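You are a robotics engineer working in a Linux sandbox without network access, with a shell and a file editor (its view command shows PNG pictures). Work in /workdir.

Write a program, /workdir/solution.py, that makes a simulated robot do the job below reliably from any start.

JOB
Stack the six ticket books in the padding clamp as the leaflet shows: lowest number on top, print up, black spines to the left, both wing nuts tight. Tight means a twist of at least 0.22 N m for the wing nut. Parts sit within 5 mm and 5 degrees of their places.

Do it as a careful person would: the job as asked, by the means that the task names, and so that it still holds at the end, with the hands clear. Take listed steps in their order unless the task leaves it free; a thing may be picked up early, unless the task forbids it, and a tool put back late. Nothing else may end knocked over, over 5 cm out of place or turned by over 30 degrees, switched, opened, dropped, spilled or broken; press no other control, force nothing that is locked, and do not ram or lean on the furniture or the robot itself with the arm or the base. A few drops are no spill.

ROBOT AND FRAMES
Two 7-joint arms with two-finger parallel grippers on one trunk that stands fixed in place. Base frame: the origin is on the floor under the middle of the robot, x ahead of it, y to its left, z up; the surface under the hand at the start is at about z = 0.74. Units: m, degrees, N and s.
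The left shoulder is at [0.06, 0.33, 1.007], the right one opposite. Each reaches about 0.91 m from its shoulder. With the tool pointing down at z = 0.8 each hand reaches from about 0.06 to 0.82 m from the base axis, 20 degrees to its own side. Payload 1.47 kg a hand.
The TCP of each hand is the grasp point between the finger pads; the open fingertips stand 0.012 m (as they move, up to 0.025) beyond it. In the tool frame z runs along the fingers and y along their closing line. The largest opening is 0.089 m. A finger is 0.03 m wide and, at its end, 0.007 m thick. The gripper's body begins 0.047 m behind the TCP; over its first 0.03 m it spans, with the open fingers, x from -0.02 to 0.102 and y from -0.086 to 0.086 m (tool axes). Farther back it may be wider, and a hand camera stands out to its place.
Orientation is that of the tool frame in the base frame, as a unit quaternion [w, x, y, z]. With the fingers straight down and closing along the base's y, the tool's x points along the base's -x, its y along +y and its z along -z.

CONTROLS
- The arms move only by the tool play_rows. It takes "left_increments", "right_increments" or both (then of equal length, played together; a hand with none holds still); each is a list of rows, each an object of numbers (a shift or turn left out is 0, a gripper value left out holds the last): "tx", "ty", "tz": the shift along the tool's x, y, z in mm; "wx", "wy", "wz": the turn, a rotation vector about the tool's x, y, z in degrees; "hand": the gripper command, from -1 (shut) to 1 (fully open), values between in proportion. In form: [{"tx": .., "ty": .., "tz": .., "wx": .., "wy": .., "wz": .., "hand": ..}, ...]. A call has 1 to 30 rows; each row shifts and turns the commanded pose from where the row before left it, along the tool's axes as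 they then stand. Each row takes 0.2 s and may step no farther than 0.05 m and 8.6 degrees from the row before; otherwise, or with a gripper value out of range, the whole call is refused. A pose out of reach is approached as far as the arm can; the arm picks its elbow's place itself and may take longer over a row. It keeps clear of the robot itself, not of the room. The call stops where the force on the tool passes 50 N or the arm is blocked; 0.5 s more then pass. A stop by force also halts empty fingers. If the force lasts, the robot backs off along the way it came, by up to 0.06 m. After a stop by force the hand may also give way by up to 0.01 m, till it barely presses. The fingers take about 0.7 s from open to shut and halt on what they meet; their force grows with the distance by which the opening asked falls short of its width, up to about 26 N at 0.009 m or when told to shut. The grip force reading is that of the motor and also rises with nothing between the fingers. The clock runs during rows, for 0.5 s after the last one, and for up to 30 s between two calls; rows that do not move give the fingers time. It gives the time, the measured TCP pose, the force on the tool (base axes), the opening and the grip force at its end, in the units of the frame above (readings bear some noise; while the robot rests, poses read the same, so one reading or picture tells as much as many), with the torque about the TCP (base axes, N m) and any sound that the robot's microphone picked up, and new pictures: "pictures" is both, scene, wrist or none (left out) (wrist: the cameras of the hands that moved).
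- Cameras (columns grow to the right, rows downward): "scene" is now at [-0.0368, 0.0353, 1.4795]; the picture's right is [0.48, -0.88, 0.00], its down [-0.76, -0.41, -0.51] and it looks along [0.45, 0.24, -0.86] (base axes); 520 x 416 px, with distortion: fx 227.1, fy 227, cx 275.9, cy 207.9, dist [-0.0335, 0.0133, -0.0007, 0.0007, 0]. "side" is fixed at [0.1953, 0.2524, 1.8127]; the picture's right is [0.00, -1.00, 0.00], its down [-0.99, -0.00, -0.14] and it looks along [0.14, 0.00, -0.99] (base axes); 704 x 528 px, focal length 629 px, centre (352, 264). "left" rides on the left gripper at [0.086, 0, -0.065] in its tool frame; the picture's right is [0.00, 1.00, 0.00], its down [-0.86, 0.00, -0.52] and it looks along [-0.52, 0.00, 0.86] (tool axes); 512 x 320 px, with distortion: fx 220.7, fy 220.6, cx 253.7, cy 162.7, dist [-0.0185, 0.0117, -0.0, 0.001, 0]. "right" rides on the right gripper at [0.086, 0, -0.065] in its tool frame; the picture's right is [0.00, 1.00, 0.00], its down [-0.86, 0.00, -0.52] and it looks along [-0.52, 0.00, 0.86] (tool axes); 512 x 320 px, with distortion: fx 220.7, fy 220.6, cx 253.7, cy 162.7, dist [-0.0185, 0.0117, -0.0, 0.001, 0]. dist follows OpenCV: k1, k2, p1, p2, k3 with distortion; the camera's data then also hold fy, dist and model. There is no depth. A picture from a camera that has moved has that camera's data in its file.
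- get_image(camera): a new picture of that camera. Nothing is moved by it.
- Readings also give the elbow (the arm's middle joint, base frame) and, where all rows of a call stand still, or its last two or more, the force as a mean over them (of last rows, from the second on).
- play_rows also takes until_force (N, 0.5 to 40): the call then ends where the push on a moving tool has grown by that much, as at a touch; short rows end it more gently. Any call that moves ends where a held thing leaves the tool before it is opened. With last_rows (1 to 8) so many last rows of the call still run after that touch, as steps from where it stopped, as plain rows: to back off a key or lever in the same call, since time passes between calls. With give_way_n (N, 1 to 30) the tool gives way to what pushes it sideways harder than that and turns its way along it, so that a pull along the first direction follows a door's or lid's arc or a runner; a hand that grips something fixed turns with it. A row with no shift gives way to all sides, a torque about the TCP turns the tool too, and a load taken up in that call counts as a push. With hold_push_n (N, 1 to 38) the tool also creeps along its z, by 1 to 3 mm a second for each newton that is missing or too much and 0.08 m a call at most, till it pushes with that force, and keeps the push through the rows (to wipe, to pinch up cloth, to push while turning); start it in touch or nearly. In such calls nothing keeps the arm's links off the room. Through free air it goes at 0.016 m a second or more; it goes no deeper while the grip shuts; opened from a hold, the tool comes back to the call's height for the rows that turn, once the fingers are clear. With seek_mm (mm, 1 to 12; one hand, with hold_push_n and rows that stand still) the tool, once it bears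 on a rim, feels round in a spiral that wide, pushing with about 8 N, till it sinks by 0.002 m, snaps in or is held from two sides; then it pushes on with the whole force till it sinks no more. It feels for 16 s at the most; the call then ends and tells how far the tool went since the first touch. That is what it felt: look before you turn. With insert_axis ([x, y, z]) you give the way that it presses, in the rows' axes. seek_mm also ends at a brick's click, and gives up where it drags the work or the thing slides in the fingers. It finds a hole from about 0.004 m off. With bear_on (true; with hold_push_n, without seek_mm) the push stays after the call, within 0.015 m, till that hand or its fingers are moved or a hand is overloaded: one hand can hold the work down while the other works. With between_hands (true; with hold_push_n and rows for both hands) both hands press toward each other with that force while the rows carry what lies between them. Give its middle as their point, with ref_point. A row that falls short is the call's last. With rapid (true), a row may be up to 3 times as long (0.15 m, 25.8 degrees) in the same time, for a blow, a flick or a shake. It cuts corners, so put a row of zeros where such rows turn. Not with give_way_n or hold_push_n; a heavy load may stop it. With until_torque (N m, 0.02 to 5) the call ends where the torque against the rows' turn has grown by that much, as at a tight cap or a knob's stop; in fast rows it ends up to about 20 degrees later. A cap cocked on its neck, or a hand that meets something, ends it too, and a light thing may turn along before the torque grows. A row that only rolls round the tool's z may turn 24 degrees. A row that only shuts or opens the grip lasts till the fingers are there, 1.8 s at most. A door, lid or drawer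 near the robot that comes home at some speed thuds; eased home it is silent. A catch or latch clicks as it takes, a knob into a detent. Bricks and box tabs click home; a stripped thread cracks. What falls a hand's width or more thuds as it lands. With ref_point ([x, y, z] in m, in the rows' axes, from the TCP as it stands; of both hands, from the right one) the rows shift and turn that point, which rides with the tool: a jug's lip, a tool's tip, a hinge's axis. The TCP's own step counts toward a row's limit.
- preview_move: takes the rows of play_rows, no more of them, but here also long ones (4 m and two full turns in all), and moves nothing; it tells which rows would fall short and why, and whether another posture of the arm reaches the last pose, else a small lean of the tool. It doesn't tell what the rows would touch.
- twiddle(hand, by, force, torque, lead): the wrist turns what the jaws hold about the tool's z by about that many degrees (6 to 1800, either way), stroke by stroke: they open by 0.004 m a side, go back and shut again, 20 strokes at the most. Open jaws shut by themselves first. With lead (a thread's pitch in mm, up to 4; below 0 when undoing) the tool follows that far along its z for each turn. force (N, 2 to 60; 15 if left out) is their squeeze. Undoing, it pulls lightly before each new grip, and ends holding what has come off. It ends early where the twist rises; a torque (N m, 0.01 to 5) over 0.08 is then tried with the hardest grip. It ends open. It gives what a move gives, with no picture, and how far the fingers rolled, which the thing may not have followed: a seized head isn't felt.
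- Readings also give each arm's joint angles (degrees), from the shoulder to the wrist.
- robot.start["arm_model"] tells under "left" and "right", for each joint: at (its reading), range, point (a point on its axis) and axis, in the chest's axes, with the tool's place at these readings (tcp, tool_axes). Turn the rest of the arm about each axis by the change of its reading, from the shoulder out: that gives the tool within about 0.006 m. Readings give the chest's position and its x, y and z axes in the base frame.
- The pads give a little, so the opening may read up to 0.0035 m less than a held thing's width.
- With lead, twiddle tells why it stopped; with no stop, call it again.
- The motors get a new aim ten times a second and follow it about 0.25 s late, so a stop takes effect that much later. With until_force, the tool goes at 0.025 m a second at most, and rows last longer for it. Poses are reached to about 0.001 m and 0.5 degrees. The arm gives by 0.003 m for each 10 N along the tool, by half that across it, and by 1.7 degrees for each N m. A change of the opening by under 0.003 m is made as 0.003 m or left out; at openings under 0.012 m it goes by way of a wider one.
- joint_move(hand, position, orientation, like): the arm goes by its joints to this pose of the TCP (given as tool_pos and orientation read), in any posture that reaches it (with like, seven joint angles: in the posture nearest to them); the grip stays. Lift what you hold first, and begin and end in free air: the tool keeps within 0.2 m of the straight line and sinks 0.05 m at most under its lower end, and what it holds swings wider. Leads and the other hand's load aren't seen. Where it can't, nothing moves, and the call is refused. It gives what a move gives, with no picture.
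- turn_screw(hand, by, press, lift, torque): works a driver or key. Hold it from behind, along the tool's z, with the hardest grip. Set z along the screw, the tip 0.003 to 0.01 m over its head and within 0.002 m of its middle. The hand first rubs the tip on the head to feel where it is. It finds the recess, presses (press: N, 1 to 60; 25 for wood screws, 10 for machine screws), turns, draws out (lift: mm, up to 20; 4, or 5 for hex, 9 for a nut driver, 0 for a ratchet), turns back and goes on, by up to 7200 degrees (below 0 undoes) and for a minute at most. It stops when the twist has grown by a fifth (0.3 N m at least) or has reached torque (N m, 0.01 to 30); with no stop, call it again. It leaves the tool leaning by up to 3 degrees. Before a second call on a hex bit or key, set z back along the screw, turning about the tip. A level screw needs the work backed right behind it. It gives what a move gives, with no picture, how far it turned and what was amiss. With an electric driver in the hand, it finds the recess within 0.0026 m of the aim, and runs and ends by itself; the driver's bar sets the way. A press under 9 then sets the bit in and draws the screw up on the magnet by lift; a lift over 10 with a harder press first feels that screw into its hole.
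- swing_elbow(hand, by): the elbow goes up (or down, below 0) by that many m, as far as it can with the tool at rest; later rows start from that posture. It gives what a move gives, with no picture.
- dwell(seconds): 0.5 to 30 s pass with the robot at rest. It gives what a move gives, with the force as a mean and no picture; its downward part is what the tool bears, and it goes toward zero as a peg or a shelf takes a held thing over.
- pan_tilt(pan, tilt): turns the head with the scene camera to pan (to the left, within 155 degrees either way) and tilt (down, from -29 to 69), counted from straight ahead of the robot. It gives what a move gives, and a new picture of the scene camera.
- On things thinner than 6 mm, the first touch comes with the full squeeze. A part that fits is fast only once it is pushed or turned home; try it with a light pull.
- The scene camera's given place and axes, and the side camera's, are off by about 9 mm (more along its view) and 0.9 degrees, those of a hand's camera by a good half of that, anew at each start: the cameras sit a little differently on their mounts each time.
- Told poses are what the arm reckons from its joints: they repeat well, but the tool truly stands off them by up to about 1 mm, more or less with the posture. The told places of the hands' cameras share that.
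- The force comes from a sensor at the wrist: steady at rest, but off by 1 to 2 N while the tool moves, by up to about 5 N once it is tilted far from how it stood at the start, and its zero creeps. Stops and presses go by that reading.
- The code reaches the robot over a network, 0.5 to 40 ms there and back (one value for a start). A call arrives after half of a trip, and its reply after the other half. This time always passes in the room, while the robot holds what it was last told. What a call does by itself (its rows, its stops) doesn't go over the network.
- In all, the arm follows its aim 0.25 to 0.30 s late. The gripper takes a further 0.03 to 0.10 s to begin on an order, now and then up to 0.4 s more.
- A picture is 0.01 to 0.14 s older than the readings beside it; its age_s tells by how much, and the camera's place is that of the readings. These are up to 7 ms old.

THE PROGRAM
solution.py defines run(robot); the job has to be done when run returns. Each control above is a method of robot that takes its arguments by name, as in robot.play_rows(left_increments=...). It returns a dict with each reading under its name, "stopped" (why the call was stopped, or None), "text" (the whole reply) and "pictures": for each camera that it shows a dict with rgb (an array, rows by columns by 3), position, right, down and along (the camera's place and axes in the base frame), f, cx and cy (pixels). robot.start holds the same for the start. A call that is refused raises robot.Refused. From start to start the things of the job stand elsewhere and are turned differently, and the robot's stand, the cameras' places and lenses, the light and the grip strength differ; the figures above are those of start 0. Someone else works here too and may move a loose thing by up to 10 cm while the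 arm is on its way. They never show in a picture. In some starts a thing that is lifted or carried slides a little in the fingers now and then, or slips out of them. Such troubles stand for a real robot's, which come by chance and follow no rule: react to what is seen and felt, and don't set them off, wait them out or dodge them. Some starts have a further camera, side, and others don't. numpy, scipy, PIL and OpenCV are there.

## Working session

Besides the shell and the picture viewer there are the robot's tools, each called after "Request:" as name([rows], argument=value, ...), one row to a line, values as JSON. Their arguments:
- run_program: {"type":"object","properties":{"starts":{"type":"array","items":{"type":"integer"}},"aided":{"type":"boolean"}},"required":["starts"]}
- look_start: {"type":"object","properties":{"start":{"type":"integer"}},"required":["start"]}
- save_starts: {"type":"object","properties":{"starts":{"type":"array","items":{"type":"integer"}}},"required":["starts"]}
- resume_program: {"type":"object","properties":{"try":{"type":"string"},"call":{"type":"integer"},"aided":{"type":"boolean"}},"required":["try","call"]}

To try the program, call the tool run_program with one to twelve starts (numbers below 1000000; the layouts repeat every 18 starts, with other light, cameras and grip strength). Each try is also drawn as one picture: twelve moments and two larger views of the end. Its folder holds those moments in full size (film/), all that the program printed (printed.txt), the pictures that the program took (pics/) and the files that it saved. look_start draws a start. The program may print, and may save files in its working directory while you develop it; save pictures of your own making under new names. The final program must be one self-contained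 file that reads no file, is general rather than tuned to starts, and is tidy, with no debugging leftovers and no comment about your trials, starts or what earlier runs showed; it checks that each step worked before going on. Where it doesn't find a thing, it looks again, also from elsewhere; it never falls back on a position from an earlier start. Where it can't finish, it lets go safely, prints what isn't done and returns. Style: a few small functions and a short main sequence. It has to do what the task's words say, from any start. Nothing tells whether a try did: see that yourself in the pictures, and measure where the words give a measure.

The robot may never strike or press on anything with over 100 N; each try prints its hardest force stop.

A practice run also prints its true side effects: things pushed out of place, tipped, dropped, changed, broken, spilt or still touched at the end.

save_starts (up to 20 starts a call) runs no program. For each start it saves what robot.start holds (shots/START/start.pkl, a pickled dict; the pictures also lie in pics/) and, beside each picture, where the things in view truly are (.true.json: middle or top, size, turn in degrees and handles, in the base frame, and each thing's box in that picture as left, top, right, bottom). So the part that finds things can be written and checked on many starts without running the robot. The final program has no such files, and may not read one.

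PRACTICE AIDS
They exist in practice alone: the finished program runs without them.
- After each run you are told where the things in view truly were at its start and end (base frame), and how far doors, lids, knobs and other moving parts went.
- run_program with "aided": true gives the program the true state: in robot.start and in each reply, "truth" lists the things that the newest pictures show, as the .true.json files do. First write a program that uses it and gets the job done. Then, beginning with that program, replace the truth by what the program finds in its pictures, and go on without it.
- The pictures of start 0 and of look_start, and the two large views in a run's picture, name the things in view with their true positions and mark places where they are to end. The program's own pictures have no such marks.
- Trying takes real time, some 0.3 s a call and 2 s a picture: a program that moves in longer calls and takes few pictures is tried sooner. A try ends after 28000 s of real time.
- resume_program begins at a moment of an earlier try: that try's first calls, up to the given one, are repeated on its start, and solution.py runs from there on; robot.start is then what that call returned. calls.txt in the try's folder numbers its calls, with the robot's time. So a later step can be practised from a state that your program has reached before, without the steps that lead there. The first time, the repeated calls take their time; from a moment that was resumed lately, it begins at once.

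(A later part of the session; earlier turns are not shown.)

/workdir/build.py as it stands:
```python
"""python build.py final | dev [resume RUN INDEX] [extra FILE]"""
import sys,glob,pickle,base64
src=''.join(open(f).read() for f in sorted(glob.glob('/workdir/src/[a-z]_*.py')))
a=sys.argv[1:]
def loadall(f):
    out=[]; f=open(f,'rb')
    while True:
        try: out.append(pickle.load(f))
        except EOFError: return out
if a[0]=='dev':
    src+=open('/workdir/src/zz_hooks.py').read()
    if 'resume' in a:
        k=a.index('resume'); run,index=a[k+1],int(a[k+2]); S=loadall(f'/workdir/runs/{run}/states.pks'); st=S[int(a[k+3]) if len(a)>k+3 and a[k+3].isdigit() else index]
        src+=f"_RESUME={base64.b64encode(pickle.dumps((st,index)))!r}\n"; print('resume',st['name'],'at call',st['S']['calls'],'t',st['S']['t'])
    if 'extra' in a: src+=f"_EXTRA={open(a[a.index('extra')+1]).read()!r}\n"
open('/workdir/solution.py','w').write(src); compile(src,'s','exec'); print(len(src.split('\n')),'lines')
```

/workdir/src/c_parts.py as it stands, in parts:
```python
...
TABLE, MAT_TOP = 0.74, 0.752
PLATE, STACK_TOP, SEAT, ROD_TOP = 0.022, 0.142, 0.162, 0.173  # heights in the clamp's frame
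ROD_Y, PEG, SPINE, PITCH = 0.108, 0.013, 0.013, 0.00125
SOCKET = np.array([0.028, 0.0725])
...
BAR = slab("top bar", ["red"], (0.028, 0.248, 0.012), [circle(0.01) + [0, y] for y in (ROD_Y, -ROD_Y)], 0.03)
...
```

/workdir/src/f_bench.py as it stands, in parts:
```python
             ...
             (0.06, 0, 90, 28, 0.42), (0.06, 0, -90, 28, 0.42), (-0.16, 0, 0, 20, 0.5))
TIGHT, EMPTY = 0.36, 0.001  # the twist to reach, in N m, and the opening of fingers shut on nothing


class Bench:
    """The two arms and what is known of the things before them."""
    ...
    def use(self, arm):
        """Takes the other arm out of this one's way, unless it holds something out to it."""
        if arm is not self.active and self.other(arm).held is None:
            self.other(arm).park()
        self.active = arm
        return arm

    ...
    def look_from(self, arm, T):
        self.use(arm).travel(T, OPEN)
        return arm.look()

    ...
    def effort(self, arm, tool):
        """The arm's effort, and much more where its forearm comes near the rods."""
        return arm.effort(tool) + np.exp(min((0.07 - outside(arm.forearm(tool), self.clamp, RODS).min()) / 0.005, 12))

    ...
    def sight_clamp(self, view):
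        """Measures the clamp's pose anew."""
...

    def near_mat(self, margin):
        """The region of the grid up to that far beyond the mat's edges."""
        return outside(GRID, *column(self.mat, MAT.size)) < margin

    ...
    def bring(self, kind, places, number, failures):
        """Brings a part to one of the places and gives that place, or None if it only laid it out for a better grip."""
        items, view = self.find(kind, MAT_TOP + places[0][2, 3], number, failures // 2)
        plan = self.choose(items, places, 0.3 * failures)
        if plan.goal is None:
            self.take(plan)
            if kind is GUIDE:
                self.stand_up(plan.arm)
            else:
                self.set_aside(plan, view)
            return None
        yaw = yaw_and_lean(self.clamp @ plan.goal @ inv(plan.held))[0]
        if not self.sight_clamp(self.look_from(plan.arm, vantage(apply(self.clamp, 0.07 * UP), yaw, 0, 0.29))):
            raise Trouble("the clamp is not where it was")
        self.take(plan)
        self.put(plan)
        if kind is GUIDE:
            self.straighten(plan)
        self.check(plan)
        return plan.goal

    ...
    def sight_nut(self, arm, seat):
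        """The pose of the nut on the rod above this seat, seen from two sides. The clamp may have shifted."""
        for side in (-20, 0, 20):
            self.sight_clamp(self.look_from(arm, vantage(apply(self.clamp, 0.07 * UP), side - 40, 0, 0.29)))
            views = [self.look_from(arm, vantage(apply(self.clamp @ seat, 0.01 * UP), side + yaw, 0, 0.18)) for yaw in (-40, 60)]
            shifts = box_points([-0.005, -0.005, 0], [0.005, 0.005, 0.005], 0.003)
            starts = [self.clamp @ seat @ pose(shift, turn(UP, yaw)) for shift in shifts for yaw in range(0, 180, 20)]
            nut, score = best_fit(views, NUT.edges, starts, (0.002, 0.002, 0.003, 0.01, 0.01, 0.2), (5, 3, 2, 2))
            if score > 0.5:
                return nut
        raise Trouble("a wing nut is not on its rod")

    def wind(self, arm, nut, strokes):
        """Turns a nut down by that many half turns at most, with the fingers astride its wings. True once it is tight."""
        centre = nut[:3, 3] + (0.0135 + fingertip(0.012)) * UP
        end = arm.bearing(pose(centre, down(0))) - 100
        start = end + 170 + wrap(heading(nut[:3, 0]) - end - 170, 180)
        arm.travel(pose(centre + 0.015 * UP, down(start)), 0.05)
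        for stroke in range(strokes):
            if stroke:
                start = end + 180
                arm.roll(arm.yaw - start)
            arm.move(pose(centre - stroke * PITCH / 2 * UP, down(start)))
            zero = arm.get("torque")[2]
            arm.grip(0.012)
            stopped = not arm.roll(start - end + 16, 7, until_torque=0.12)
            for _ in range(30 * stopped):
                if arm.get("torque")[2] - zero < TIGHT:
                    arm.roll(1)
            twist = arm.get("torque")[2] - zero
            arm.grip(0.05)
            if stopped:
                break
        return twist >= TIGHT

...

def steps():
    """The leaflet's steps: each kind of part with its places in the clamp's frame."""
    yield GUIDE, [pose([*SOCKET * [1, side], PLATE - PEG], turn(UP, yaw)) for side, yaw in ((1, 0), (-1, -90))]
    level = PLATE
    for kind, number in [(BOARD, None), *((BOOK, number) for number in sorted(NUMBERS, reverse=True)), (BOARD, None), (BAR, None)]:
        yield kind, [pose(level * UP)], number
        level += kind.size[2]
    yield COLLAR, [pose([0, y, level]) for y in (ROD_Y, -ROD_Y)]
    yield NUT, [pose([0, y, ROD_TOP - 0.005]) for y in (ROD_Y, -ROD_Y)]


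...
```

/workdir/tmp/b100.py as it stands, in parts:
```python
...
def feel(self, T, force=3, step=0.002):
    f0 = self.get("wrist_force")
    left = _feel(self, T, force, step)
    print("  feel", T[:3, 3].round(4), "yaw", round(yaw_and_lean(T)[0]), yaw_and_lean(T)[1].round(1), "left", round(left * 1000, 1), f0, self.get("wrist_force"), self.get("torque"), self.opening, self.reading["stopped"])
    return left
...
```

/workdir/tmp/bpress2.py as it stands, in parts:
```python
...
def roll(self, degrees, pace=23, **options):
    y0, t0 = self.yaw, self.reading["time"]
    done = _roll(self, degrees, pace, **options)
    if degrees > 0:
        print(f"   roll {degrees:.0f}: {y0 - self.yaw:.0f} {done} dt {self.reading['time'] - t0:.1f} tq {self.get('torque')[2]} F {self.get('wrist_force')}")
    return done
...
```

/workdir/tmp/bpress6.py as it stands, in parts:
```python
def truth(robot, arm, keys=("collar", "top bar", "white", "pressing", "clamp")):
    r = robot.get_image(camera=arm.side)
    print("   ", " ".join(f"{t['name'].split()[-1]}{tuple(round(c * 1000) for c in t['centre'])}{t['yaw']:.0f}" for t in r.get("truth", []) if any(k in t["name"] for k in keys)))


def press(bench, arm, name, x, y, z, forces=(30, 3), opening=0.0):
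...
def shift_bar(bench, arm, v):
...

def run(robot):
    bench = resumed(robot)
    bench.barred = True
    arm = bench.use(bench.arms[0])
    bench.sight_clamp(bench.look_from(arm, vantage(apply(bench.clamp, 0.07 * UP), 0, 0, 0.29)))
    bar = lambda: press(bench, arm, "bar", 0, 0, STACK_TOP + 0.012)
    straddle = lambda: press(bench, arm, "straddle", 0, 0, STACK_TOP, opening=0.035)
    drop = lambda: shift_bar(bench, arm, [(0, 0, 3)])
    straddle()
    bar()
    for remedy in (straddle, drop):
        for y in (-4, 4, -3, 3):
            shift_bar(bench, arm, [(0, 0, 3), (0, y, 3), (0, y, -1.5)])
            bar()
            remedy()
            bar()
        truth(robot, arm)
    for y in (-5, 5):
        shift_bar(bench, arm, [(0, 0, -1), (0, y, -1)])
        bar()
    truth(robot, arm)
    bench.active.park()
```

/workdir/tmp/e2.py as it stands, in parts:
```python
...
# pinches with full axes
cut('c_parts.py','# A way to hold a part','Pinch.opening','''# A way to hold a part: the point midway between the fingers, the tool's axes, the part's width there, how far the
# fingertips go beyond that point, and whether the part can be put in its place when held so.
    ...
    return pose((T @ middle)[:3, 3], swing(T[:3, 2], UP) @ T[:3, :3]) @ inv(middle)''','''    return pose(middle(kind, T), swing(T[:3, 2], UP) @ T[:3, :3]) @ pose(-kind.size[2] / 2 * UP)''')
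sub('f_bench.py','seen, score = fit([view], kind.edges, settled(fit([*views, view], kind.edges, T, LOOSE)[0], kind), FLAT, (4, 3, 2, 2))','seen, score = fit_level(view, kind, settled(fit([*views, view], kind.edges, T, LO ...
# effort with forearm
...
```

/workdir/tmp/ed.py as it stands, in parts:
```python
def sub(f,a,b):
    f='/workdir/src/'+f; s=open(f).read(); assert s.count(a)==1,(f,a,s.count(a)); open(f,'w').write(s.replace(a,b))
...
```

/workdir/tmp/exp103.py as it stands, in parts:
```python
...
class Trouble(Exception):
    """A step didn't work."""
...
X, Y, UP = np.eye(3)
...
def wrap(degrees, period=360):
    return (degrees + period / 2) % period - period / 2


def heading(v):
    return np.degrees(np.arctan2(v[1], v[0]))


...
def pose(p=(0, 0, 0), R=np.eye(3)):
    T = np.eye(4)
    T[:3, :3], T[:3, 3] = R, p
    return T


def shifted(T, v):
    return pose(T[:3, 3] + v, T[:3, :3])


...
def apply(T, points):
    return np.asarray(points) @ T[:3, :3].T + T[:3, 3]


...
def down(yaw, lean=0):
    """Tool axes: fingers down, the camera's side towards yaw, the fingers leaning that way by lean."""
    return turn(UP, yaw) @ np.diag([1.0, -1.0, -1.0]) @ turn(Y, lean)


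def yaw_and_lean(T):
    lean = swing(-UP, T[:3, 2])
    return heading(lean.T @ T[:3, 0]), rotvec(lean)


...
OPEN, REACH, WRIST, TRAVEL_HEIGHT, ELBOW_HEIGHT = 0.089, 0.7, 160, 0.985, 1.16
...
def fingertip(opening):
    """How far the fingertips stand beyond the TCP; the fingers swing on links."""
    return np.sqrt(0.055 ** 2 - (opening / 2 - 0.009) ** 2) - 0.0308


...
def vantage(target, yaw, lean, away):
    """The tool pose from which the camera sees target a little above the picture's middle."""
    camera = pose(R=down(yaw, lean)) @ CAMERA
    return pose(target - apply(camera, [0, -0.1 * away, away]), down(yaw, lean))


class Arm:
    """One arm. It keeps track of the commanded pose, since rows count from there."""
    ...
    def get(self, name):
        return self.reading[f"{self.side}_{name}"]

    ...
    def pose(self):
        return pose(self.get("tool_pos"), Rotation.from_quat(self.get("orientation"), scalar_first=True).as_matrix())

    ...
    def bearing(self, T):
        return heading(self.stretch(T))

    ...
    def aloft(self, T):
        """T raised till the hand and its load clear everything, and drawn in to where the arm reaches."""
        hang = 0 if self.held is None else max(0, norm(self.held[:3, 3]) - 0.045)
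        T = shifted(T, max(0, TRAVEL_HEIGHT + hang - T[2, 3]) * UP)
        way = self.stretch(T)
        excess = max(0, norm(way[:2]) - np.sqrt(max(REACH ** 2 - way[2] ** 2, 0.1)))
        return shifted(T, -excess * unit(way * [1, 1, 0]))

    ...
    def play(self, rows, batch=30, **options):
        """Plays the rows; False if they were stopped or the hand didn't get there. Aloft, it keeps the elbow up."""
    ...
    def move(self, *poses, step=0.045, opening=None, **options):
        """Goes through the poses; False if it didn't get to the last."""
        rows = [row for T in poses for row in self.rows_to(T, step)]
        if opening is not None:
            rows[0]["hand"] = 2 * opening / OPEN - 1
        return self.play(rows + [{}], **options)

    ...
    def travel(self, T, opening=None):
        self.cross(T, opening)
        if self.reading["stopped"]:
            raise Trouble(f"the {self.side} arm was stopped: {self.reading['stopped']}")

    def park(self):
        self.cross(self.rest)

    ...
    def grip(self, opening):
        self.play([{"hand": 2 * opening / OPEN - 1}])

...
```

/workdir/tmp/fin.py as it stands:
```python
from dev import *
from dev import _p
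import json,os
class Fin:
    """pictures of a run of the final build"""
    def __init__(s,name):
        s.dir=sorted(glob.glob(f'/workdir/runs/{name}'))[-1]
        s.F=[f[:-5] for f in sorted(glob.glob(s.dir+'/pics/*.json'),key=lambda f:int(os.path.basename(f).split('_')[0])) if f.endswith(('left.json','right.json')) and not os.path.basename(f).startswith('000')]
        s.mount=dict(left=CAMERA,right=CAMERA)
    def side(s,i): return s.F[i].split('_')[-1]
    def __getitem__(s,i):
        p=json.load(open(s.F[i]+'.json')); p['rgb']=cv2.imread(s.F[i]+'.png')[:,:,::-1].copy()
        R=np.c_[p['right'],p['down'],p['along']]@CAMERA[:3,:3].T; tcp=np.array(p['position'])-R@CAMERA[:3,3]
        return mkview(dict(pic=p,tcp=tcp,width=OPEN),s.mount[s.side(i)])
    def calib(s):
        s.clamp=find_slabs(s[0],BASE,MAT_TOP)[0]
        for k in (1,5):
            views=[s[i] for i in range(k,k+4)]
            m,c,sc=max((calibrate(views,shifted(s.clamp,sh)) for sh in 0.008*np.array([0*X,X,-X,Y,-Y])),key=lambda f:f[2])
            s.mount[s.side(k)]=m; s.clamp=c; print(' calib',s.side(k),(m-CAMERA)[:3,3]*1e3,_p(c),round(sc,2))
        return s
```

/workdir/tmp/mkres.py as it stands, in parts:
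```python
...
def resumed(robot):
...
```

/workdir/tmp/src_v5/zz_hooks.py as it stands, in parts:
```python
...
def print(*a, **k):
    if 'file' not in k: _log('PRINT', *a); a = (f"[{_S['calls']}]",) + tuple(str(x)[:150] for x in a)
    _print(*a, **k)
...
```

Request:
resume_program(try="047_start107", call=565, aided=true)

```text
start 107: the program ran to its end; ended at 1068 s after 30 calls; force stops 0; side effects: none; picture: runs/058_start107/film.png
truly, at the start (base frame, m): corner guide middle [0.573, -0.102, 0.819], turned -90.0 degrees; corner guide middle [0.573, -0.172, 0.819], turned -90.0 degrees; orange ticket book middle [0.303, 0.262, 0.759], turned -95.0 degrees; blue ticket book middle [0.423, -0.132, 0.76], turned 82.0 degrees; green ticket book middle [0.501, 0.33, 0.76], turned -90.0 degrees; pink ticket book middle [0.393, 0.312, 0.76], turned -101.0 degrees; yellow ticket book middle [0.344, -0.15, 0.76], turned -90.0 degrees; white ticket book middle [0.58, 0.33, 0.76], turned -90.0 degrees; pressing board middle [0.501, -0.15, 0.758], turned -90.0 degrees; pressing board middle [0.52, 0.09, 0.758], turned -90.0 degrees; top bar middle [0.581, 0.09, 0.758], turned -90.0 degrees; steel collar middle [0.497, 0.475, 0.756], turned -173.0 degrees; steel collar middle [0.451, -0.294, 0.756], turned -87.0 degrees; wing nut middle [0.368, 0.502, 0.749], turned -11.0 degrees; wing nut middle [0.385, -0.321, 0.748], turned 6.0 degrees; padding clamp base middle [0.417, 0.09, 0.839], turned -90.0 degrees
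truly, at the end (base frame, m): corner guide middle [0.437, 0.155, 0.823], turned 0.0 degrees; corner guide middle [0.438, 0.025, 0.824], turned -90.0 degrees; orange ticket book middle [0.415, 0.089, 0.794], turned -88.0 degrees; blue ticket book middle [0.416, 0.091, 0.81], turned -89.0 degrees; green ticket book middle [0.416, 0.089, 0.826], turned -90.0 degrees; pink ticket book middle [0.416, 0.089, 0.842], turned -90.0 degrees; yellow ticket book middle [0.416, 0.089, 0.858], turned -90.0 degrees; white ticket book middle [0.416, 0.089, 0.874], turned -90.0 degrees; pressing board middle [0.415, 0.091, 0.78], turned -89.0 degrees; pressing board middle [0.417, 0.088, 0.888], turned 90.0 degrees; top bar middle [0.417, 0.089, 0.9], turned 90.0 degrees; steel collar middle [0.417, 0.197, 0.91], turned 131.0 degrees; steel collar middle [0.417, -0.018, 0.909], turned -149.0 degrees; wing nut middle [0.417, 0.198, 0.93], turned -180.0 degrees; wing nut middle [0.417, -0.018, 0.93], turned -61.0 degrees; letter tray middle [0.03, 0.842, 0.892], turned 0.0 degrees
    book(415, 90, 874)-90 board(415, 91, 780)-89 board(416, 89, 888)90 bar(417, 90, 900)90 collar(417, 198, 910)131 collar(417, -18, 909)-149 nut(417, 198, 930)-180 nut(417, -18, 930)-61 base(417, 90, 839)-90
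1036 bar 0.062 [(3, 929.8), (20, 928.4), (3, 929.8)]
1050 bar -0.062 [(3, 929.5), (20, 928.4), (3, 929.5)]
1063 bar 0 [(3, 929.8), (20, 928.9), (3, 929.8)]
    book(416, 89, 874)-90 board(415, 91, 780)-89 board(417, 88, 888)90 bar(417, 89, 900)90 collar(417, 197, 910)131 collar(417, -18, 909)-149 base(417, 90, 839)-90
```

```bash
cd /workdir && cat runs/058_start107/printed.txt; python tmp/mkres.py 039_start88 tmp/bpress7.py
```

```text
    book(415, 90, 874)-90 board(415, 91, 780)-89 board(416, 89, 888)90 bar(417, 90, 900)90 collar(417, 198, 910)131 collar(417, -18, 909)-149 nut(417, 198, 930)-180 nut(417, -18, 930)-61 base(417, 90, 839)-90
1036 bar 0.062 [(3, 929.8), (20, 928.4), (3, 929.8)]
1050 bar -0.062 [(3, 929.5), (20, 928.4), (3, 929.5)]
1063 bar 0 [(3, 929.8), (20, 928.9), (3, 929.8)]
    book(416, 89, 874)-90 board(415, 91, 780)-89 board(417, 88, 888)90 bar(417, 89, 900)90 collar(417, 197, 910)131 collar(417, -18, 909)-149 base(417, 90, 839)-90
1265 lines
 calib left [-0.31  2.8  -1.22] (367.6 240.1 752.0 y-0.1 t0.0) 0.76
 calib right [-5.91 -4.51  4.6 ] (367.3 238.8 752.0 y0.0 t0.0) 0.8
(412.2 239.4 740.0 y-0.0 t0.0) 0.7591504214695708
```

Request:
resume_program(try="039_start88", call=489, aided=true)

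```text
start 88: the program ran to its end; ended at 933 s after 31 calls; force stops 0; side effects: none; picture: runs/059_start88/film.png
truly, at the start (base frame, m): corner guide middle [0.522, 0.048, 0.819], turned -90.0 degrees; corner guide middle [0.523, -0.022, 0.819], turned -90.0 degrees; orange ticket book middle [0.294, 0.48, 0.76], turned -90.0 degrees; blue ticket book middle [0.372, 0.0, 0.76], turned -90.0 degrees; green ticket book middle [0.451, 0.48, 0.76], turned -90.0 degrees; pink ticket book middle [0.372, 0.48, 0.76], turned -90.0 degrees; yellow ticket book middle [0.294, 0.0, 0.76], turned -90.0 degrees; white ticket book middle [0.537, 0.533, 0.76], turned -85.0 degrees; pressing board middle [0.451, 0.0, 0.758], turned -90.0 degrees; pressing board middle [0.47, 0.24, 0.758], turned -90.0 degrees; top bar middle [0.531, 0.24, 0.758], turned -90.0 degrees; steel collar middle [0.432, 0.598, 0.756], turned -90.0 degrees; steel collar middle [0.286, -0.121, 0.756], turned -23.0 degrees; wing nut middle [0.389, 0.588, 0.763], turned -62.0 degrees; wing nut middle [0.447, -0.104, 0.763], turned -41.0 degrees; padding clamp base middle [0.367, 0.24, 0.839], turned -90.0 degrees
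truly, at the end (base frame, m): corner guide middle [0.387, 0.175, 0.823], turned -90.0 degrees; corner guide middle [0.388, 0.305, 0.823], turned 1.0 degrees; orange ticket book middle [0.365, 0.24, 0.794], turned -89.0 degrees; blue ticket book middle [0.365, 0.24, 0.81], turned -91.0 degrees; green ticket book middle [0.366, 0.241, 0.826], turned -90.0 degrees; pink ticket book middle [0.367, 0.24, 0.842], turned -90.0 degrees; yellow ticket book middle [0.366, 0.24, 0.858], turned -90.0 degrees; white ticket book middle [0.367, 0.24, 0.874], turned -90.0 degrees; pressing board middle [0.366, 0.241, 0.78], turned 91.0 degrees; pressing board middle [0.367, 0.24, 0.888], turned -90.0 degrees; top bar middle [0.367, 0.24, 0.9], turned -90.0 degrees; steel collar middle [0.366, 0.348, 0.91], turned -93.0 degrees; steel collar middle [0.366, 0.132, 0.909], turned 102.0 degrees; wing nut middle [0.367, 0.132, 0.93], turned 121.0 degrees; wing nut middle [0.367, 0.348, 0.93], turned -60.0 degrees; padding clamp base middle [0.367, 0.24, 0.839], turned -90.0 degrees
    book(367, 239, 874)-90 board(366, 241, 780)91 board(367, 240, 888)-90 bar(367, 240, 900)-90 collar(366, 348, 910)-93 collar(367, 133, 909)102 nut(366, 132, 930)121 nut(367, 348, 930)-60 base(367, 240, 839)-90
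901 bar 0.062 [(3, 929.6), (20, 928.6), (3, 929.7)]
915 bar -0.062 [(3, 929.4), (20, 928.1), (3, 929.3)]
928 bar 0 [(3, 929.6), (20, 928.5), (3, 929.6)]
    book(367, 240, 874)-90 board(366, 241, 780)91 board(367, 240, 888)-90 bar(367, 240, 900)-90 collar(366, 348, 910)-93 collar(366, 132, 909)102 base(367, 240, 839)-90
```

```bash
cd /workdir && cat runs/059_start88/printed.txt; python tmp/mkres.py 039_start104 tmp/bpress7.py
```

```text
    book(367, 239, 874)-90 board(366, 241, 780)91 board(367, 240, 888)-90 bar(367, 240, 900)-90 collar(366, 348, 910)-93 collar(367, 133, 909)102 nut(366, 132, 930)121 nut(367, 348, 930)-60 base(367, 240, 839)-90
901 bar 0.062 [(3, 929.6), (20, 928.6), (3, 929.7)]
915 bar -0.062 [(3, 929.4), (20, 928.1), (3, 929.3)]
928 bar 0 [(3, 929.6), (20, 928.5), (3, 929.6)]
    book(367, 240, 874)-90 board(366, 241, 780)91 board(367, 240, 888)-90 bar(367, 240, 900)-90 collar(366, 348, 910)-93 collar(366, 132, 909)102 base(367, 240, 839)-90
1265 lines
 calib left [-2.09  5.98  3.36] (467.3 189.4 752.0 y-0.2 t0.0) 0.78
 calib right [-3.48  2.59  1.66] (466.6 190.9 752.0 y0.1 t0.0) 0.79
(511.6 185.6 740.0 y-0.2 t0.0) 0.7062038874639254
```

Request:
resume_program(try="039_start104", call=474, aided=true)

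```text
start 104: the program ran to its end; ended at 890 s after 31 calls; force stops 0; side effects: none; picture: runs/060_start104/film.png
truly, at the start (base frame, m): corner guide middle [0.623, -0.002, 0.819], turned -90.0 degrees; corner guide middle [0.623, -0.072, 0.819], turned -90.0 degrees; orange ticket book middle [0.359, 0.318, 0.76], turned -91.0 degrees; blue ticket book middle [0.472, -0.05, 0.76], turned -90.0 degrees; green ticket book middle [0.551, 0.43, 0.76], turned -90.0 degrees; pink ticket book middle [0.472, 0.43, 0.76], turned -90.0 degrees; yellow ticket book middle [0.394, -0.05, 0.76], turned -90.0 degrees; white ticket book middle [0.63, 0.43, 0.76], turned -90.0 degrees; pressing board middle [0.55, -0.039, 0.758], turned 95.0 degrees; pressing board middle [0.577, 0.234, 0.758], turned -91.0 degrees; top bar middle [0.631, 0.19, 0.758], turned -90.0 degrees; steel collar middle [0.611, 0.567, 0.756], turned 172.0 degrees; steel collar middle [0.362, 0.087, 0.756], turned -69.0 degrees; wing nut middle [0.398, 0.452, 0.763], turned 35.0 degrees; wing nut middle [0.551, -0.172, 0.763], turned -43.0 degrees; padding clamp base middle [0.467, 0.19, 0.839], turned -90.0 degrees
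truly, at the end (base frame, m): corner guide middle [0.486, 0.124, 0.823], turned -90.0 degrees; corner guide middle [0.487, 0.254, 0.823], turned 0.0 degrees; orange ticket book middle [0.464, 0.19, 0.794], turned -91.0 degrees; blue ticket book middle [0.464, 0.189, 0.81], turned -91.0 degrees; green ticket book middle [0.466, 0.19, 0.826], turned -90.0 degrees; pink ticket book middle [0.466, 0.189, 0.842], turned -90.0 degrees; yellow ticket book middle [0.466, 0.189, 0.858], turned -91.0 degrees; white ticket book middle [0.466, 0.19, 0.874], turned -91.0 degrees; pressing board middle [0.463, 0.189, 0.78], turned 88.0 degrees; pressing board middle [0.466, 0.189, 0.888], turned -91.0 degrees; top bar middle [0.467, 0.19, 0.9], turned 90.0 degrees; steel collar middle [0.467, 0.298, 0.91], turned -131.0 degrees; steel collar middle [0.466, 0.082, 0.91], turned 109.0 degrees; wing nut middle [0.466, 0.082, 0.93], turned -121.0 degrees; wing nut middle [0.467, 0.298, 0.93], turned 60.0 degrees
    book(465, 190, 874)-90 board(463, 189, 780)88 board(465, 190, 888)-91 bar(466, 190, 900)90 collar(466, 297, 910)-134 collar(465, 82, 910)105 nut(466, 82, 930)-121 nut(467, 298, 930)60 base(466, 190, 839)-90
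857 bar 0.062 [(3, 929.6), (20, 928.4), (3, 929.7)]
871 bar -0.062 [(3, 929.5), (20, 928.1), (3, 929.7)]
885 bar 0 [(3, 929.7), (20, 928.7), (3, 929.5)]
    book(466, 190, 874)-91 board(463, 189, 780)88 board(466, 189, 888)-91 bar(467, 190, 900)90 collar(467, 298, 910)-131 collar(466, 82, 910)109 base(466, 190, 839)-90
```

```bash
cd /workdir && cat runs/060_start104/printed.txt
```

```text
    book(465, 190, 874)-90 board(463, 189, 780)88 board(465, 190, 888)-91 bar(466, 190, 900)90 collar(466, 297, 910)-134 collar(465, 82, 910)105 nut(466, 82, 930)-121 nut(467, 298, 930)60 base(466, 190, 839)-90
857 bar 0.062 [(3, 929.6), (20, 928.4), (3, 929.7)]
871 bar -0.062 [(3, 929.5), (20, 928.1), (3, 929.7)]
885 bar 0 [(3, 929.7), (20, 928.7), (3, 929.5)]
    book(466, 190, 874)-91 board(463, 189, 780)88 board(466, 189, 888)-91 bar(467, 190, 900)90 collar(467, 298, 910)-131 collar(466, 82, 910)109 base(466, 190, 839)-90
```

```bash
cd /workdir
python - <<'EOF'
s=open('/workdir/tmp/bpress6.py').read()
s=s[:s.index('def run(robot)')]
s+='''
def rub(bench, arm, force, reach):
    top = bench.clamp @ pose((STACK_TOP + BAR.size[2] + fingertip(0)) * UP, down(90))
    arm.travel(shifted(top, 0.02 * UP), 0)
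    arm.move(shifted(top, 0.006 * UP))
    arm.feel(shifted(top, -0.004 * UP))
    rows = [{}] * 4 + [{"tx": way * reach / 4} for way in (1, -1, -1, 1) for _ in range(4)]
    arm.play(rows, hold_push_n=force)
    print("  rub", arm.reading["stopped"], ((arm.pose - top)[:3, 3] * 1000).round(1), arm.get("wrist_force"))
    arm.move(shifted(top, 0.02 * UP))


def run(robot):
    bench = resumed(robot)
    bench.barred = True
    arm = bench.use(bench.arms[0])
    bench.sight_clamp(bench.look_from(arm, vantage(apply(bench.clamp, 0.07 * UP), 0, 0, 0.29)))
    bar = lambda: press(bench, arm, "bar", 0, 0, STACK_TOP + 0.012, (20, 3))
    rub(bench, arm, 8, 4)
    bar()
    for w in ((0, -3), (0, 3), (3, 0), (-3, 0), (0, -4), (0, 4), (2.5, -2.5), (-2.5, 2.5), (0, -3), (0, 3)):
        shift_bar(bench, arm, [(0, 0, 3), (*w, 3), (*w, -1.5)])
        bar()
        rub(bench, arm, 8, 4)
        bar()
        arm.move(arm.aloft(arm.aim), opening=OPEN)
        truth(robot, arm)
    bench.active.park()
'''
open('/workdir/tmp/bpress8.py','w').write(s)
EOF
python tmp/mkres.py 047_start115 tmp/bpress8.py; ls runs | tail -3
```

```text
1265 lines
 calib left [-3.29 -2.55  9.29] (366.3 239.1 752.0 y-0.1 t0.0) 0.79
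 calib right [-5.29  1.44  3.21] (366.6 239.4 752.0 y0.1 t0.0) 0.75
(411.2 241.7 740.0 y-0.0 t0.0) 0.7550625316773203
058_start107
059_start88
060_start104
```

Request:
resume_program(try="047_start115", call=511, aided=true)

```text
start 115: the program ran to its end; ended at 1357 s after 289 calls; force stops 0; side effects: none; picture: runs/061_start115/film.png
truly, at the start (base frame, m): corner guide middle [0.523, 0.047, 0.819], turned -90.0 degrees; corner guide middle [0.523, -0.023, 0.819], turned -90.0 degrees; orange ticket book middle [0.282, 0.541, 0.76], turned -83.0 degrees; blue ticket book middle [0.372, 0.0, 0.76], turned -90.0 degrees; green ticket book middle [0.451, 0.48, 0.76], turned -90.0 degrees; pink ticket book middle [0.372, 0.48, 0.76], turned -90.0 degrees; yellow ticket book middle [0.294, 0.0, 0.76], turned -90.0 degrees; white ticket book middle [0.53, 0.48, 0.76], turned -90.0 degrees; pressing board middle [0.451, 0.0, 0.758], turned -90.0 degrees; pressing board middle [0.47, 0.24, 0.758], turned -90.0 degrees; top bar middle [0.531, 0.24, 0.758], turned -90.0 degrees; steel collar middle [0.472, 0.617, 0.756], turned 22.0 degrees; steel collar middle [0.258, 0.114, 0.756], turned -13.0 degrees; wing nut middle [0.364, 0.64, 0.756], turned 116.0 degrees; wing nut middle [0.352, -0.118, 0.763], turned 0.0 degrees; padding clamp base middle [0.367, 0.24, 0.839], turned -90.0 degrees
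truly, at the end (base frame, m): corner guide middle [0.389, 0.175, 0.824], turned -91.0 degrees; corner guide middle [0.39, 0.306, 0.824], turned 0.0 degrees; orange ticket book middle [0.366, 0.241, 0.794], turned -89.0 degrees; blue ticket book middle [0.366, 0.24, 0.81], turned -91.0 degrees; green ticket book middle [0.369, 0.24, 0.826], turned -90.0 degrees; pink ticket book middle [0.368, 0.24, 0.842], turned -90.0 degrees; yellow ticket book middle [0.369, 0.241, 0.858], turned -91.0 degrees; white ticket book middle [0.369, 0.241, 0.874], turned -91.0 degrees; pressing board middle [0.366, 0.241, 0.78], turned 91.0 degrees; pressing board middle [0.371, 0.242, 0.888], turned -91.0 degrees; top bar middle [0.368, 0.24, 0.9], turned -90.0 degrees; steel collar middle [0.368, 0.348, 0.91], turned 67.0 degrees; steel collar middle [0.368, 0.132, 0.91], turned 83.0 degrees; wing nut middle [0.368, 0.348, 0.93], turned 0.0 degrees; wing nut middle [0.367, 0.132, 0.93], turned 60.0 degrees; padding clamp base middle [0.368, 0.24, 0.839], turned -90.0 degrees
(20, 928.8), (3, 929.9)]
  rub None [ 0.9 -1.   0.2] [-1.0, -2.1, 8.6]
1132 bar [(20, 929.0), (3, 930.0)]
    book(368, 241, 874)-91 board(365, 241, 780)91 board(370, 241, 888)-90 bar(368, 240, 900)-90 collar(368, 348, 910)67 collar(367, 132, 910)83 base(367, 240, 839)-90
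  bar to (0, 0, 3) [0.3 0.3 2.2] [ 0.8 -0.2 -2.6]
  bar to (0, 4, 3) [0.3 0.7 2.4] [ 2.1 -7.7 -4.3]
  bar to (0, 4, -1.5) [0.8 0.7 0.8] [ -0.9 -10.3   1.3]
1155 bar [(20, 929.0), (3, 929.8)]
  rub None [ 0.9 -1.6  0. ] [0.1, -2.0, 8.6]
1176 bar [(20, 928.9), (3, 929.7)]
    book(369, 240, 874)-91 board(365, 241, 780)91 board(370, 241, 888)-90 bar(368, 239, 900)-90 collar(368, 347, 910)67 collar(367, 131, 910)83 base(367, 240, 839)-90
  bar to (0, 0, 3) [ 0.1 -0.   1.6] [-0.1 -0.4 -2.9]
  bar to (2.5, -2.5, 3) [ 1.  -0.3  2. ] [-2.1  6.1 -3.3]
  bar to (2.5, -2.5, -1.5) [ 2.1 -0.4  1.1] [-4.2  8.2  4.3]
1199 bar [(20, 930.6), (3, 930.7)]
  rub None [ 0.7 -1.2  0.1] [1.4, -2.0, 7.4]
1219 bar [(20, 928.8), (3, 930.0)]
    book(368, 241, 874)-91 board(365, 241, 780)91 board(370, 241, 888)-91 bar(368, 240, 900)-90 collar(368, 348, 910)66 collar(368, 132, 910)83 base(367, 240, 839)-90
  bar to (0, 0, 3) [ 0.3 -0.3  1.7] [ 0.6  0.3 -2.7]
  bar to (-2.5, 2.5, 3) [-0.8  1.3  3.2] [ 7.3 -2.2 -3.6]
  bar to (-2.5, 2.5, -1.5) [-0.2  1.3  1.4] [ 8.6 -3.6  1.1]
1243 bar [(20, 928.8), (3, 929.6)]
  rub None [ 0.6 -1.8  0. ] [0.9, -1.8, 6.8]
1264 bar [(20, 928.9), (3, 929.7)]
    book(369, 240, 874)-91 board(365, 241, 780)91 board(370, 241, 888)-91 bar(368, 240, 900)-90 collar(368, 348, 910)67 collar(368, 132, 910)83 base(367, 240, 839)-90
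  bar to (0, 0, 3) [ 0.3 -0.   1.4] [ 0.8 -0.1 -2.6]
  bar to (0, -3, 3) [ 0.3 -1.   1.6] [ 0.9  5.4 -2.6]
  bar to (0, -3, -1.5) [ 0.4 -0.9  1.2] [0.8 7.3 2.7]
1288 bar [(20, 930.3), (3, 930.4)]
  rub None [ 1.1 -1.3  0.1] [1.5, -1.9, 7.1]
1308 bar [(20, 928.8), (3, 929.9)]
    book(369, 241, 874)-91 board(366, 241, 780)91 board(370, 242, 888)-91 bar(368, 240, 900)-90 collar(368, 348, 910)67 collar(368, 132, 910)83 base(367, 240, 839)-90
  bar to (0, 0, 3) [ 0.5 -0.1  1.8] [ 5.1  0.5 -4. ]
  bar to (0, 3, 3) [0.2 1.4 2.3] [ 4.4 -3.3 -2.3]
  bar to (0, 3, -1.5) [0.1 1.3 0.8] [ 3.8 -6.2  1.3]
1332 bar [(20, 930.4), (3, 930.5)]
  rub None [ 0.5 -1.5 -0.2] [1.2, -1.9, 7.7]
1352 bar [(20, 928.8), (3, 929.5)]
    book(369, 241, 874)-91 board(366, 241, 780)91 board(371, 242, 888)-91 bar(368, 240, 900)-90 collar(368, 348, 910)67 collar(368, 132, 910)83 base(368, 240, 839)-90
```

```bash
cd /workdir && grep -v "bar to (0, 0, 3)" $(ls -d runs/*_start115 | tail -1)/printed.txt | grep -v ", 3) \["
```

```text
  rub None [ 0.9 -1.2 -0.5] [-0.8, -1.7, 9.1]
912 bar [(20, 928.3), (3, 929.5)]
  bar to (0, -3, -1.5) [-0.1 -0.7  1.4] [-0.3  8.5  3.3]
934 bar [(20, 930.1), (3, 930.2)]
  rub None [ 1.  -1.3 -0.3] [0.9, -2.9, 7.1]
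955 bar [(20, 928.5), (3, 929.6)]
    book(366, 240, 874)-90 board(365, 241, 780)91 board(366, 241, 888)-90 bar(368, 240, 900)-90 collar(368, 348, 910)66 collar(367, 132, 910)84 base(367, 240, 839)-90
  bar to (0, 3, -1.5) [0.3 1.5 1. ] [-0.9 -8.1  1.4]
980 bar [(20, 929.2), (3, 930.2)]
  rub None [ 1.6 -2.   0.6] [0.2, -2.5, 6.4]
1000 bar [(20, 929.3), (3, 930.2)]
    book(366, 240, 874)-90 board(365, 241, 780)91 board(367, 241, 888)-90 bar(368, 240, 900)-90 collar(368, 348, 910)68 collar(367, 132, 910)83 base(367, 240, 839)-90
  bar to (3, 0, -1.5) [2.  0.3 0.6] [-6.3  1.7  3.2]
1024 bar [(20, 929.2), (3, 930.1)]
  rub None [ 0.8 -1.7  0.5] [0.5, -2.3, 6.9]
1044 bar [(20, 929.2), (3, 930.2)]
    book(366, 240, 874)-90 board(365, 241, 780)91 board(367, 241, 888)-90 bar(368, 240, 900)-90 collar(368, 348, 910)67 collar(367, 132, 910)82 base(367, 240, 839)-90
  bar to (-3, 0, -1.5) [-0.5 -0.1  1.6] [8.7 1.3 0.8]
1068 bar [(20, 929.1), (3, 929.9)]
  rub None [ 1.  -1.6  0.3] [-0.2, -2.1, 8.4]
1088 bar [(20, 929.1), (3, 929.9)]
    book(367, 240, 874)-90 board(365, 241, 780)91 board(369, 241, 888)-90 bar(368, 239, 900)-90 collar(367, 347, 910)67 collar(367, 131, 910)83 base(367, 240, 839)-90
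  bar to (0, -4, -1.5) [ 0.3 -0.7  0.9] [ 1.1 12.3  1. ]
1112 bar [(20, 928.8), (3, 929.9)]
  rub None [ 0.9 -1.   0.2] [-1.0, -2.1, 8.6]
1132 bar [(20, 929.0), (3, 930.0)]
    book(368, 241, 874)-91 board(365, 241, 780)91 board(370, 241, 888)-90 bar(368, 240, 900)-90 collar(368, 348, 910)67 collar(367, 132, 910)83 base(367, 240, 839)-90
  bar to (0, 4, -1.5) [0.8 0.7 0.8] [ -0.9 -10.3   1.3]
1155 bar [(20, 929.0), (3, 929.8)]
  rub None [ 0.9 -1.6  0. ] [0.1, -2.0, 8.6]
1176 bar [(20, 928.9), (3, 929.7)]
    book(369, 240, 874)-91 board(365, 241, 780)91 board(370, 241, 888)-90 bar(368, 239, 900)-90 collar(368, 347, 910)67 collar(367, 131, 910)83 base(367, 240, 839)-90
  bar to (2.5, -2.5, -1.5) [ 2.1 -0.4  1.1] [-4.2  8.2  4.3]
1199 bar [(20, 930.6), (3, 930.7)]
  rub None [ 0.7 -1.2  0.1] [1.4, -2.0, 7.4]
1219 bar [(20, 928.8), (3, 930.0)]
    book(368, 241, 874)-91 board(365, 241, 780)91 board(370, 241, 888)-91 bar(368, 240, 900)-90 collar(368, 348, 910)66 collar(368, 132, 910)83 base(367, 240, 839)-90
  bar to (-2.5, 2.5, -1.5) [-0.2  1.3  1.4] [ 8.6 -3.6  1.1]
1243 bar [(20, 928.8), (3, 929.6)]
  rub None [ 0.6 -1.8  0. ] [0.9, -1.8, 6.8]
1264 bar [(20, 928.9), (3, 929.7)]
    book(369, 240, 874)-91 board(365, 241, 780)91 board(370, 241, 888)-91 bar(368, 240, 900)-90 collar(368, 348, 910)67 collar(368, 132, 910)83 base(367, 240, 839)-90
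  bar to (0, -3, -1.5) [ 0.4 -0.9  1.2] [0.8 7.3 2.7]
1288 bar [(20, 930.3), (3, 930.4)]
  rub None [ 1.1 -1.3  0.1] [1.5, -1.9, 7.1]
1308 bar [(20, 928.8), (3, 929.9)]
    book(369, 241, 874)-91 board(366, 241, 780)91 board(370, 242, 888)-91 bar(368, 240, 900)-90 collar(368, 348, 910)67 collar(368, 132, 910)83 base(367, 240, 839)-90
  bar to (0, 3, -1.5) [0.1 1.3 0.8] [ 3.8 -6.2  1.3]
1332 bar [(20, 930.4), (3, 930.5)]
  rub None [ 0.5 -1.5 -0.2] [1.2, -1.9, 7.7]
1352 bar [(20, 928.8), (3, 929.5)]
    book(369, 241, 874)-91 board(366, 241, 780)91 board(371, 242, 888)-91 bar(368, 240, 900)-90 collar(368, 348, 910)67 collar(368, 132, 910)83 base(368, 240, 839)-90
```

```bash
cd /workdir
cd tmp && cat ed.py && cat > e1.py <<'EOF'
from ed import *
sub('c_parts.py', '''PLATE, STACK_TOP, SEAT, ROD_TOP = 0.022, 0.142, 0.162, 0.173  # heights in the clamp's frame
''', '''# Heights in the clamp's frame. A nut rests at PERCH till it is turned, and meets its collar at SEAT.
PLATE, STACK_TOP, SEAT, PERCH, ROD_TOP = 0.022, 0.142, 0.162, 0.168, 0.173
''')
sub('f_bench.py', 'pose([0, y, ROD_TOP - 0.005])', 'pose([0, y, PERCH])')
sub('f_bench.py', '''TIGHT, EMPTY = 0.36, 0.001  # the twist to reach, in N m, and the opening of fingers shut on nothing
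''', '''TIGHT, EMPTY = 0.36, 0.001  # the twist to reach, in N m, and the opening of fingers shut on nothing
SLACK = 16  # how far the fingers turn astride a nut's wings before it follows
''')
sub('f_bench.py', '''    def near_mat(self, margin):
''', '''    def visit_clamp(self, arm, yaw):
        """Measures the clamp's pose from near, with the hand turned to yaw."""
        return self.sight_clamp(self.look_from(arm, vantage(apply(self.clamp, 0.07 * UP), yaw, 0, 0.29)))

    def near_mat(self, margin):
''')
sub('f_bench.py', '''        yaw = yaw_and_lean(self.clamp @ plan.goal @ inv(plan.held))[0]
        if not self.sight_clamp(self.look_from(plan.arm, vantage(apply(self.clamp, 0.07 * UP), yaw, 0, 0.29))):
''', '''        if not self.visit_clamp(plan.arm, yaw_and_lean(self.clamp @ plan.goal @ inv(plan.held))[0]):
''')
sub('f_bench.py', '''            self.sight_clamp(self.look_from(arm, vantage(apply(self.clamp, 0.07 * UP), side - 40, 0, 0.29)))
''', '''            self.visit_clamp(arm, side - 40)
''')
p='/workdir/src/f_bench.py'
s=open(p).read()
a=s.index('    def wind(self'); b=s.index('def steps():')
s=s[:a]+'''    def wind(self, arm, seat, strokes):
        """Turns a nut down (below zero: up) by that many half turns at most. Gives how far it sank and whether it is tight."""
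        nut, way, sunk = self.sight_nut(arm, seat), np.sign(strokes), 0
        centre = nut[:3, 3] + (0.0135 + fingertip(0.012)) * UP
        end = arm.bearing(pose(centre, down(0))) - 100 * way
        start = end + 170 * way + wrap(heading(nut[:3, 0]) - end - 170 * way, 180)
        arm.travel(pose(centre + 0.015 * UP, down(start)), 0.05)
        for stroke in range(abs(strokes)):
            if stroke:
                start = end + 180 * way
                arm.roll(arm.yaw - start)
            arm.move(pose(centre - sunk * UP, down(start)))
            zero = arm.get("torque")[2]
            arm.grip(0.012)
            stopped = not arm.roll(start - end + SLACK * way, 7, until_torque=0.12 if way > 0 else 1.5)
            for _ in range(30 * stopped):
                if arm.get("torque")[2] - zero < TIGHT:
                    arm.roll(1)
            sunk += (start - arm.yaw - SLACK * way) / 360 * PITCH
            twist = arm.get("torque")[2] - zero
            arm.grip(0.05)
            if stopped:
                break
        return sunk, twist >= TIGHT

    def bed_bar(self, arm):
        """Rubs the bar to and fro with the fingertips, so that it rests on the board and not on the rods' shoulders."""
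        self.visit_clamp(arm, 90)
        top = self.clamp @ pose((STACK_TOP + BAR.size[2] + fingertip(0)) * UP, down(90))
        arm.travel(shifted(top, 0.02 * UP), 0)
        if abs(arm.feel(shifted(top, -0.006 * UP)) - 0.006) < 0.004:
            arm.play([{"tx": way} for way in (0, 1, -1, -1, 1) for _ in range(4)], hold_push_n=8)
        arm.move(arm.aloft(top))

    def run_down(self, arm, seats, rises):
        """Runs the nuts down by turns, to keep the bar level. True once the one, the other and the one again hold the twist."""
        tight = []
        for side in (0, 1) * 16:
            sunk, holds = self.wind(arm, seats[side], int(np.clip(rises[side] / (PITCH / 2), 1, 6)))
            rises[side] -= sunk
            tight.append(holds)
            if tight[-3:] == [True] * 3:
                return True
        return False

    def tighten(self, seats):
        """Tightens the nuts. Where one stops before it squeezes the books, the bar is caught: undoes both and starts afresh."""
        arm = min(self.arms, key=lambda arm: max(arm.effort(self.clamp @ seat @ pose(R=down(0))) for seat in seats))
        rises = np.full(2, PERCH - SEAT)  # each nut's height above its seat, reckoned from its turns
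        for attempt in range(3):
            for side in (0, 1) if attempt else ():
                rises[side] -= self.wind(arm, seats[side], int(np.clip(rises[side] / (PITCH / 2) - 4, -7, -1)))[0]
            self.bed_bar(arm)
            if self.run_down(arm, seats, rises) and rises.max() < -0.0004:
                return
            print("Trouble with the wing nuts: they don't squeeze the books.")
        raise Trouble("the wing nuts don't get tight")


'''+s[b:]
open(p,'w').write(s)
EOF
python e1.py && cd .. && cat > tmp/bt1.py <<'EOF'
_wind = Bench.wind
def wind(self, arm, seat, strokes):
    sunk, holds = _wind(self, arm, seat, strokes)
    TOTAL[seat[1, 3] > 0] += sunk
    print(f"   {'A' if seat[1, 3] > 0 else 'B'} {strokes:2} sunk {sunk * 1000:5.2f} rise {6 - TOTAL[seat[1, 3] > 0] * 1000:5.2f} {holds} t {arm.reading['time']:.0f}")
    return sunk, holds
Bench.wind = wind
TOTAL = {True: 0, False: 0}
_bed = Bench.bed_bar
def bed_bar(self, arm):
    if SKIP and SKIP.pop():
        return
    _bed(self, arm)
Bench.bed_bar = bed_bar
_feel = Arm.feel
def feel(self, *a, **k):
    left = _feel(self, *a, **k)
    print("   feel left", round(left * 1000, 1))
    return left
Arm.feel = feel
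SKIP = [True]


def run(robot):
    bench = resumed(robot)
    bench.barred = True
    bench.use(bench.arms[0])
    bench.tighten([pose([0, y, SEAT]) for y in (ROD_Y, -ROD_Y)])
    bench.visit_clamp(bench.active, 0)
    bench.active.park()
EOF
python tmp/mkres.py 047_start115 tmp/bt1.py
```

```text
def sub(f,a,b):
    f='/workdir/src/'+f; s=open(f).read(); assert s.count(a)==1,(f,a,s.count(a)); open(f,'w').write(s.replace(a,b))
def cut(f,a,b,new):
    f='/workdir/src/'+f; s=open(f).read(); assert s.count(a)==1,(f,a,s.count(a)); i=s.index(a); j=s.index(b,i+len(a)) if b else len(s); open(f,'w').write(s[:i]+new+s[j:])
1293 lines
 calib left [-3.29 -2.55  9.29] (366.3 239.1 752.0 y-0.1 t0.0) 0.79
 calib right [-5.29  1.44  3.21] (366.6 239.4 752.0 y0.1 t0.0) 0.75
(411.2 241.7 740.0 y-0.0 t0.0) 0.7550625316773203
```

Request:
resume_program(try="047_start115", call=511)

```text
start 115: the program ran to its end; ended at 1751 s after 427 calls; force stops 0; side effects: none; picture: runs/062_start115/film.png
truly, at the start (base frame, m): corner guide middle [0.523, 0.047, 0.819], turned -90.0 degrees; corner guide middle [0.523, -0.023, 0.819], turned -90.0 degrees; orange ticket book middle [0.282, 0.541, 0.76], turned -83.0 degrees; blue ticket book middle [0.372, 0.0, 0.76], turned -90.0 degrees; green ticket book middle [0.451, 0.48, 0.76], turned -90.0 degrees; pink ticket book middle [0.372, 0.48, 0.76], turned -90.0 degrees; yellow ticket book middle [0.294, 0.0, 0.76], turned -90.0 degrees; white ticket book middle [0.53, 0.48, 0.76], turned -90.0 degrees; pressing board middle [0.451, 0.0, 0.758], turned -90.0 degrees; pressing board middle [0.47, 0.24, 0.758], turned -90.0 degrees; top bar middle [0.531, 0.24, 0.758], turned -90.0 degrees; steel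 collar middle [0.472, 0.617, 0.756], turned 22.0 degrees; steel collar middle [0.258, 0.114, 0.756], turned -13.0 degrees; wing nut middle [0.364, 0.64, 0.756], turned 116.0 degrees; wing nut middle [0.352, -0.118, 0.763], turned 0.0 degrees; padding clamp base middle [0.367, 0.24, 0.839], turned -90.0 degrees
truly, at the end (base frame, m): corner guide middle [0.387, 0.175, 0.823], turned -90.0 degrees; corner guide middle [0.387, 0.305, 0.823], turned -2.0 degrees; orange ticket book middle [0.364, 0.24, 0.793], turned -89.0 degrees; blue ticket book middle [0.364, 0.239, 0.809], turned -91.0 degrees; green ticket book middle [0.365, 0.239, 0.825], turned -90.0 degrees; pink ticket book middle [0.364, 0.239, 0.84], turned -90.0 degrees; yellow ticket book middle [0.364, 0.24, 0.856], turned -90.0 degrees; white ticket book middle [0.363, 0.239, 0.872], turned -90.0 degrees; pressing board middle [0.365, 0.24, 0.78], turned 91.0 degrees; pressing board middle [0.364, 0.24, 0.886], turned -90.0 degrees; top bar middle [0.366, 0.239, 0.898], turned -90.0 degrees; steel collar middle [0.366, 0.347, 0.908], turned 65.0 degrees; steel collar middle [0.366, 0.131, 0.908], turned 86.0 degrees; wing nut middle [0.367, 0.348, 0.923], turned -64.0 degrees; wing nut middle [0.366, 0.132, 0.923], turned 60.0 degrees; padding clamp base middle [0.367, 0.24, 0.839], turned -90.0 degrees
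   A  6 sunk  3.46 rise  2.54 False t 979
   B  6 sunk  3.80 rise  2.20 False t 1075
   A  4 sunk  1.99 rise  0.54 True t 1147
   B  3 sunk  1.54 rise  0.66 True t 1206
   A  1 sunk  0.01 rise  0.53 True t 1225
Trouble with the wing nuts: they don't squeeze the books.
   A -3 sunk -2.11 rise  2.64 False t 1285
   B -2 sunk -1.00 rise  1.66 False t 1328
   feel left 6.7
   A  4 sunk  2.57 rise  0.07 False t 1421
   B  2 sunk  1.32 rise  0.34 False t 1464
   A  1 sunk  0.62 rise -0.55 False t 1494
   B  1 sunk  0.63 rise -0.28 False t 1523
   A  1 sunk  0.62 rise -1.18 False t 1554
   B  1 sunk  0.62 rise -0.91 False t 1584
   A  1 sunk  0.40 rise -1.58 False t 1641
   B  1 sunk  0.59 rise -1.50 True t 1672
   A  1 sunk  0.11 rise -1.69 True t 1720
   B  1 sunk  0.02 rise -1.51 True t 1746
```

```bash
cd /workdir && cat $(ls -d runs/*_start115 | tail -1)/printed.txt
```

```text
   A  6 sunk  3.46 rise  2.54 False t 979
   B  6 sunk  3.80 rise  2.20 False t 1075
   A  4 sunk  1.99 rise  0.54 True t 1147
   B  3 sunk  1.54 rise  0.66 True t 1206
   A  1 sunk  0.01 rise  0.53 True t 1225
Trouble with the wing nuts: they don't squeeze the books.
   A -3 sunk -2.11 rise  2.64 False t 1285
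   B -2 sunk -1.00 rise  1.66 False t 1328
   feel left 6.7
   A  4 sunk  2.57 rise  0.07 False t 1421
   B  2 sunk  1.32 rise  0.34 False t 1464
   A  1 sunk  0.62 rise -0.55 False t 1494
   B  1 sunk  0.63 rise -0.28 False t 1523
   A  1 sunk  0.62 rise -1.18 False t 1554
   B  1 sunk  0.62 rise -0.91 False t 1584
   A  1 sunk  0.40 rise -1.58 False t 1641
   B  1 sunk  0.59 rise -1.50 True t 1672
   A  1 sunk  0.11 rise -1.69 True t 1720
   B  1 sunk  0.02 rise -1.51 True t 1746
```

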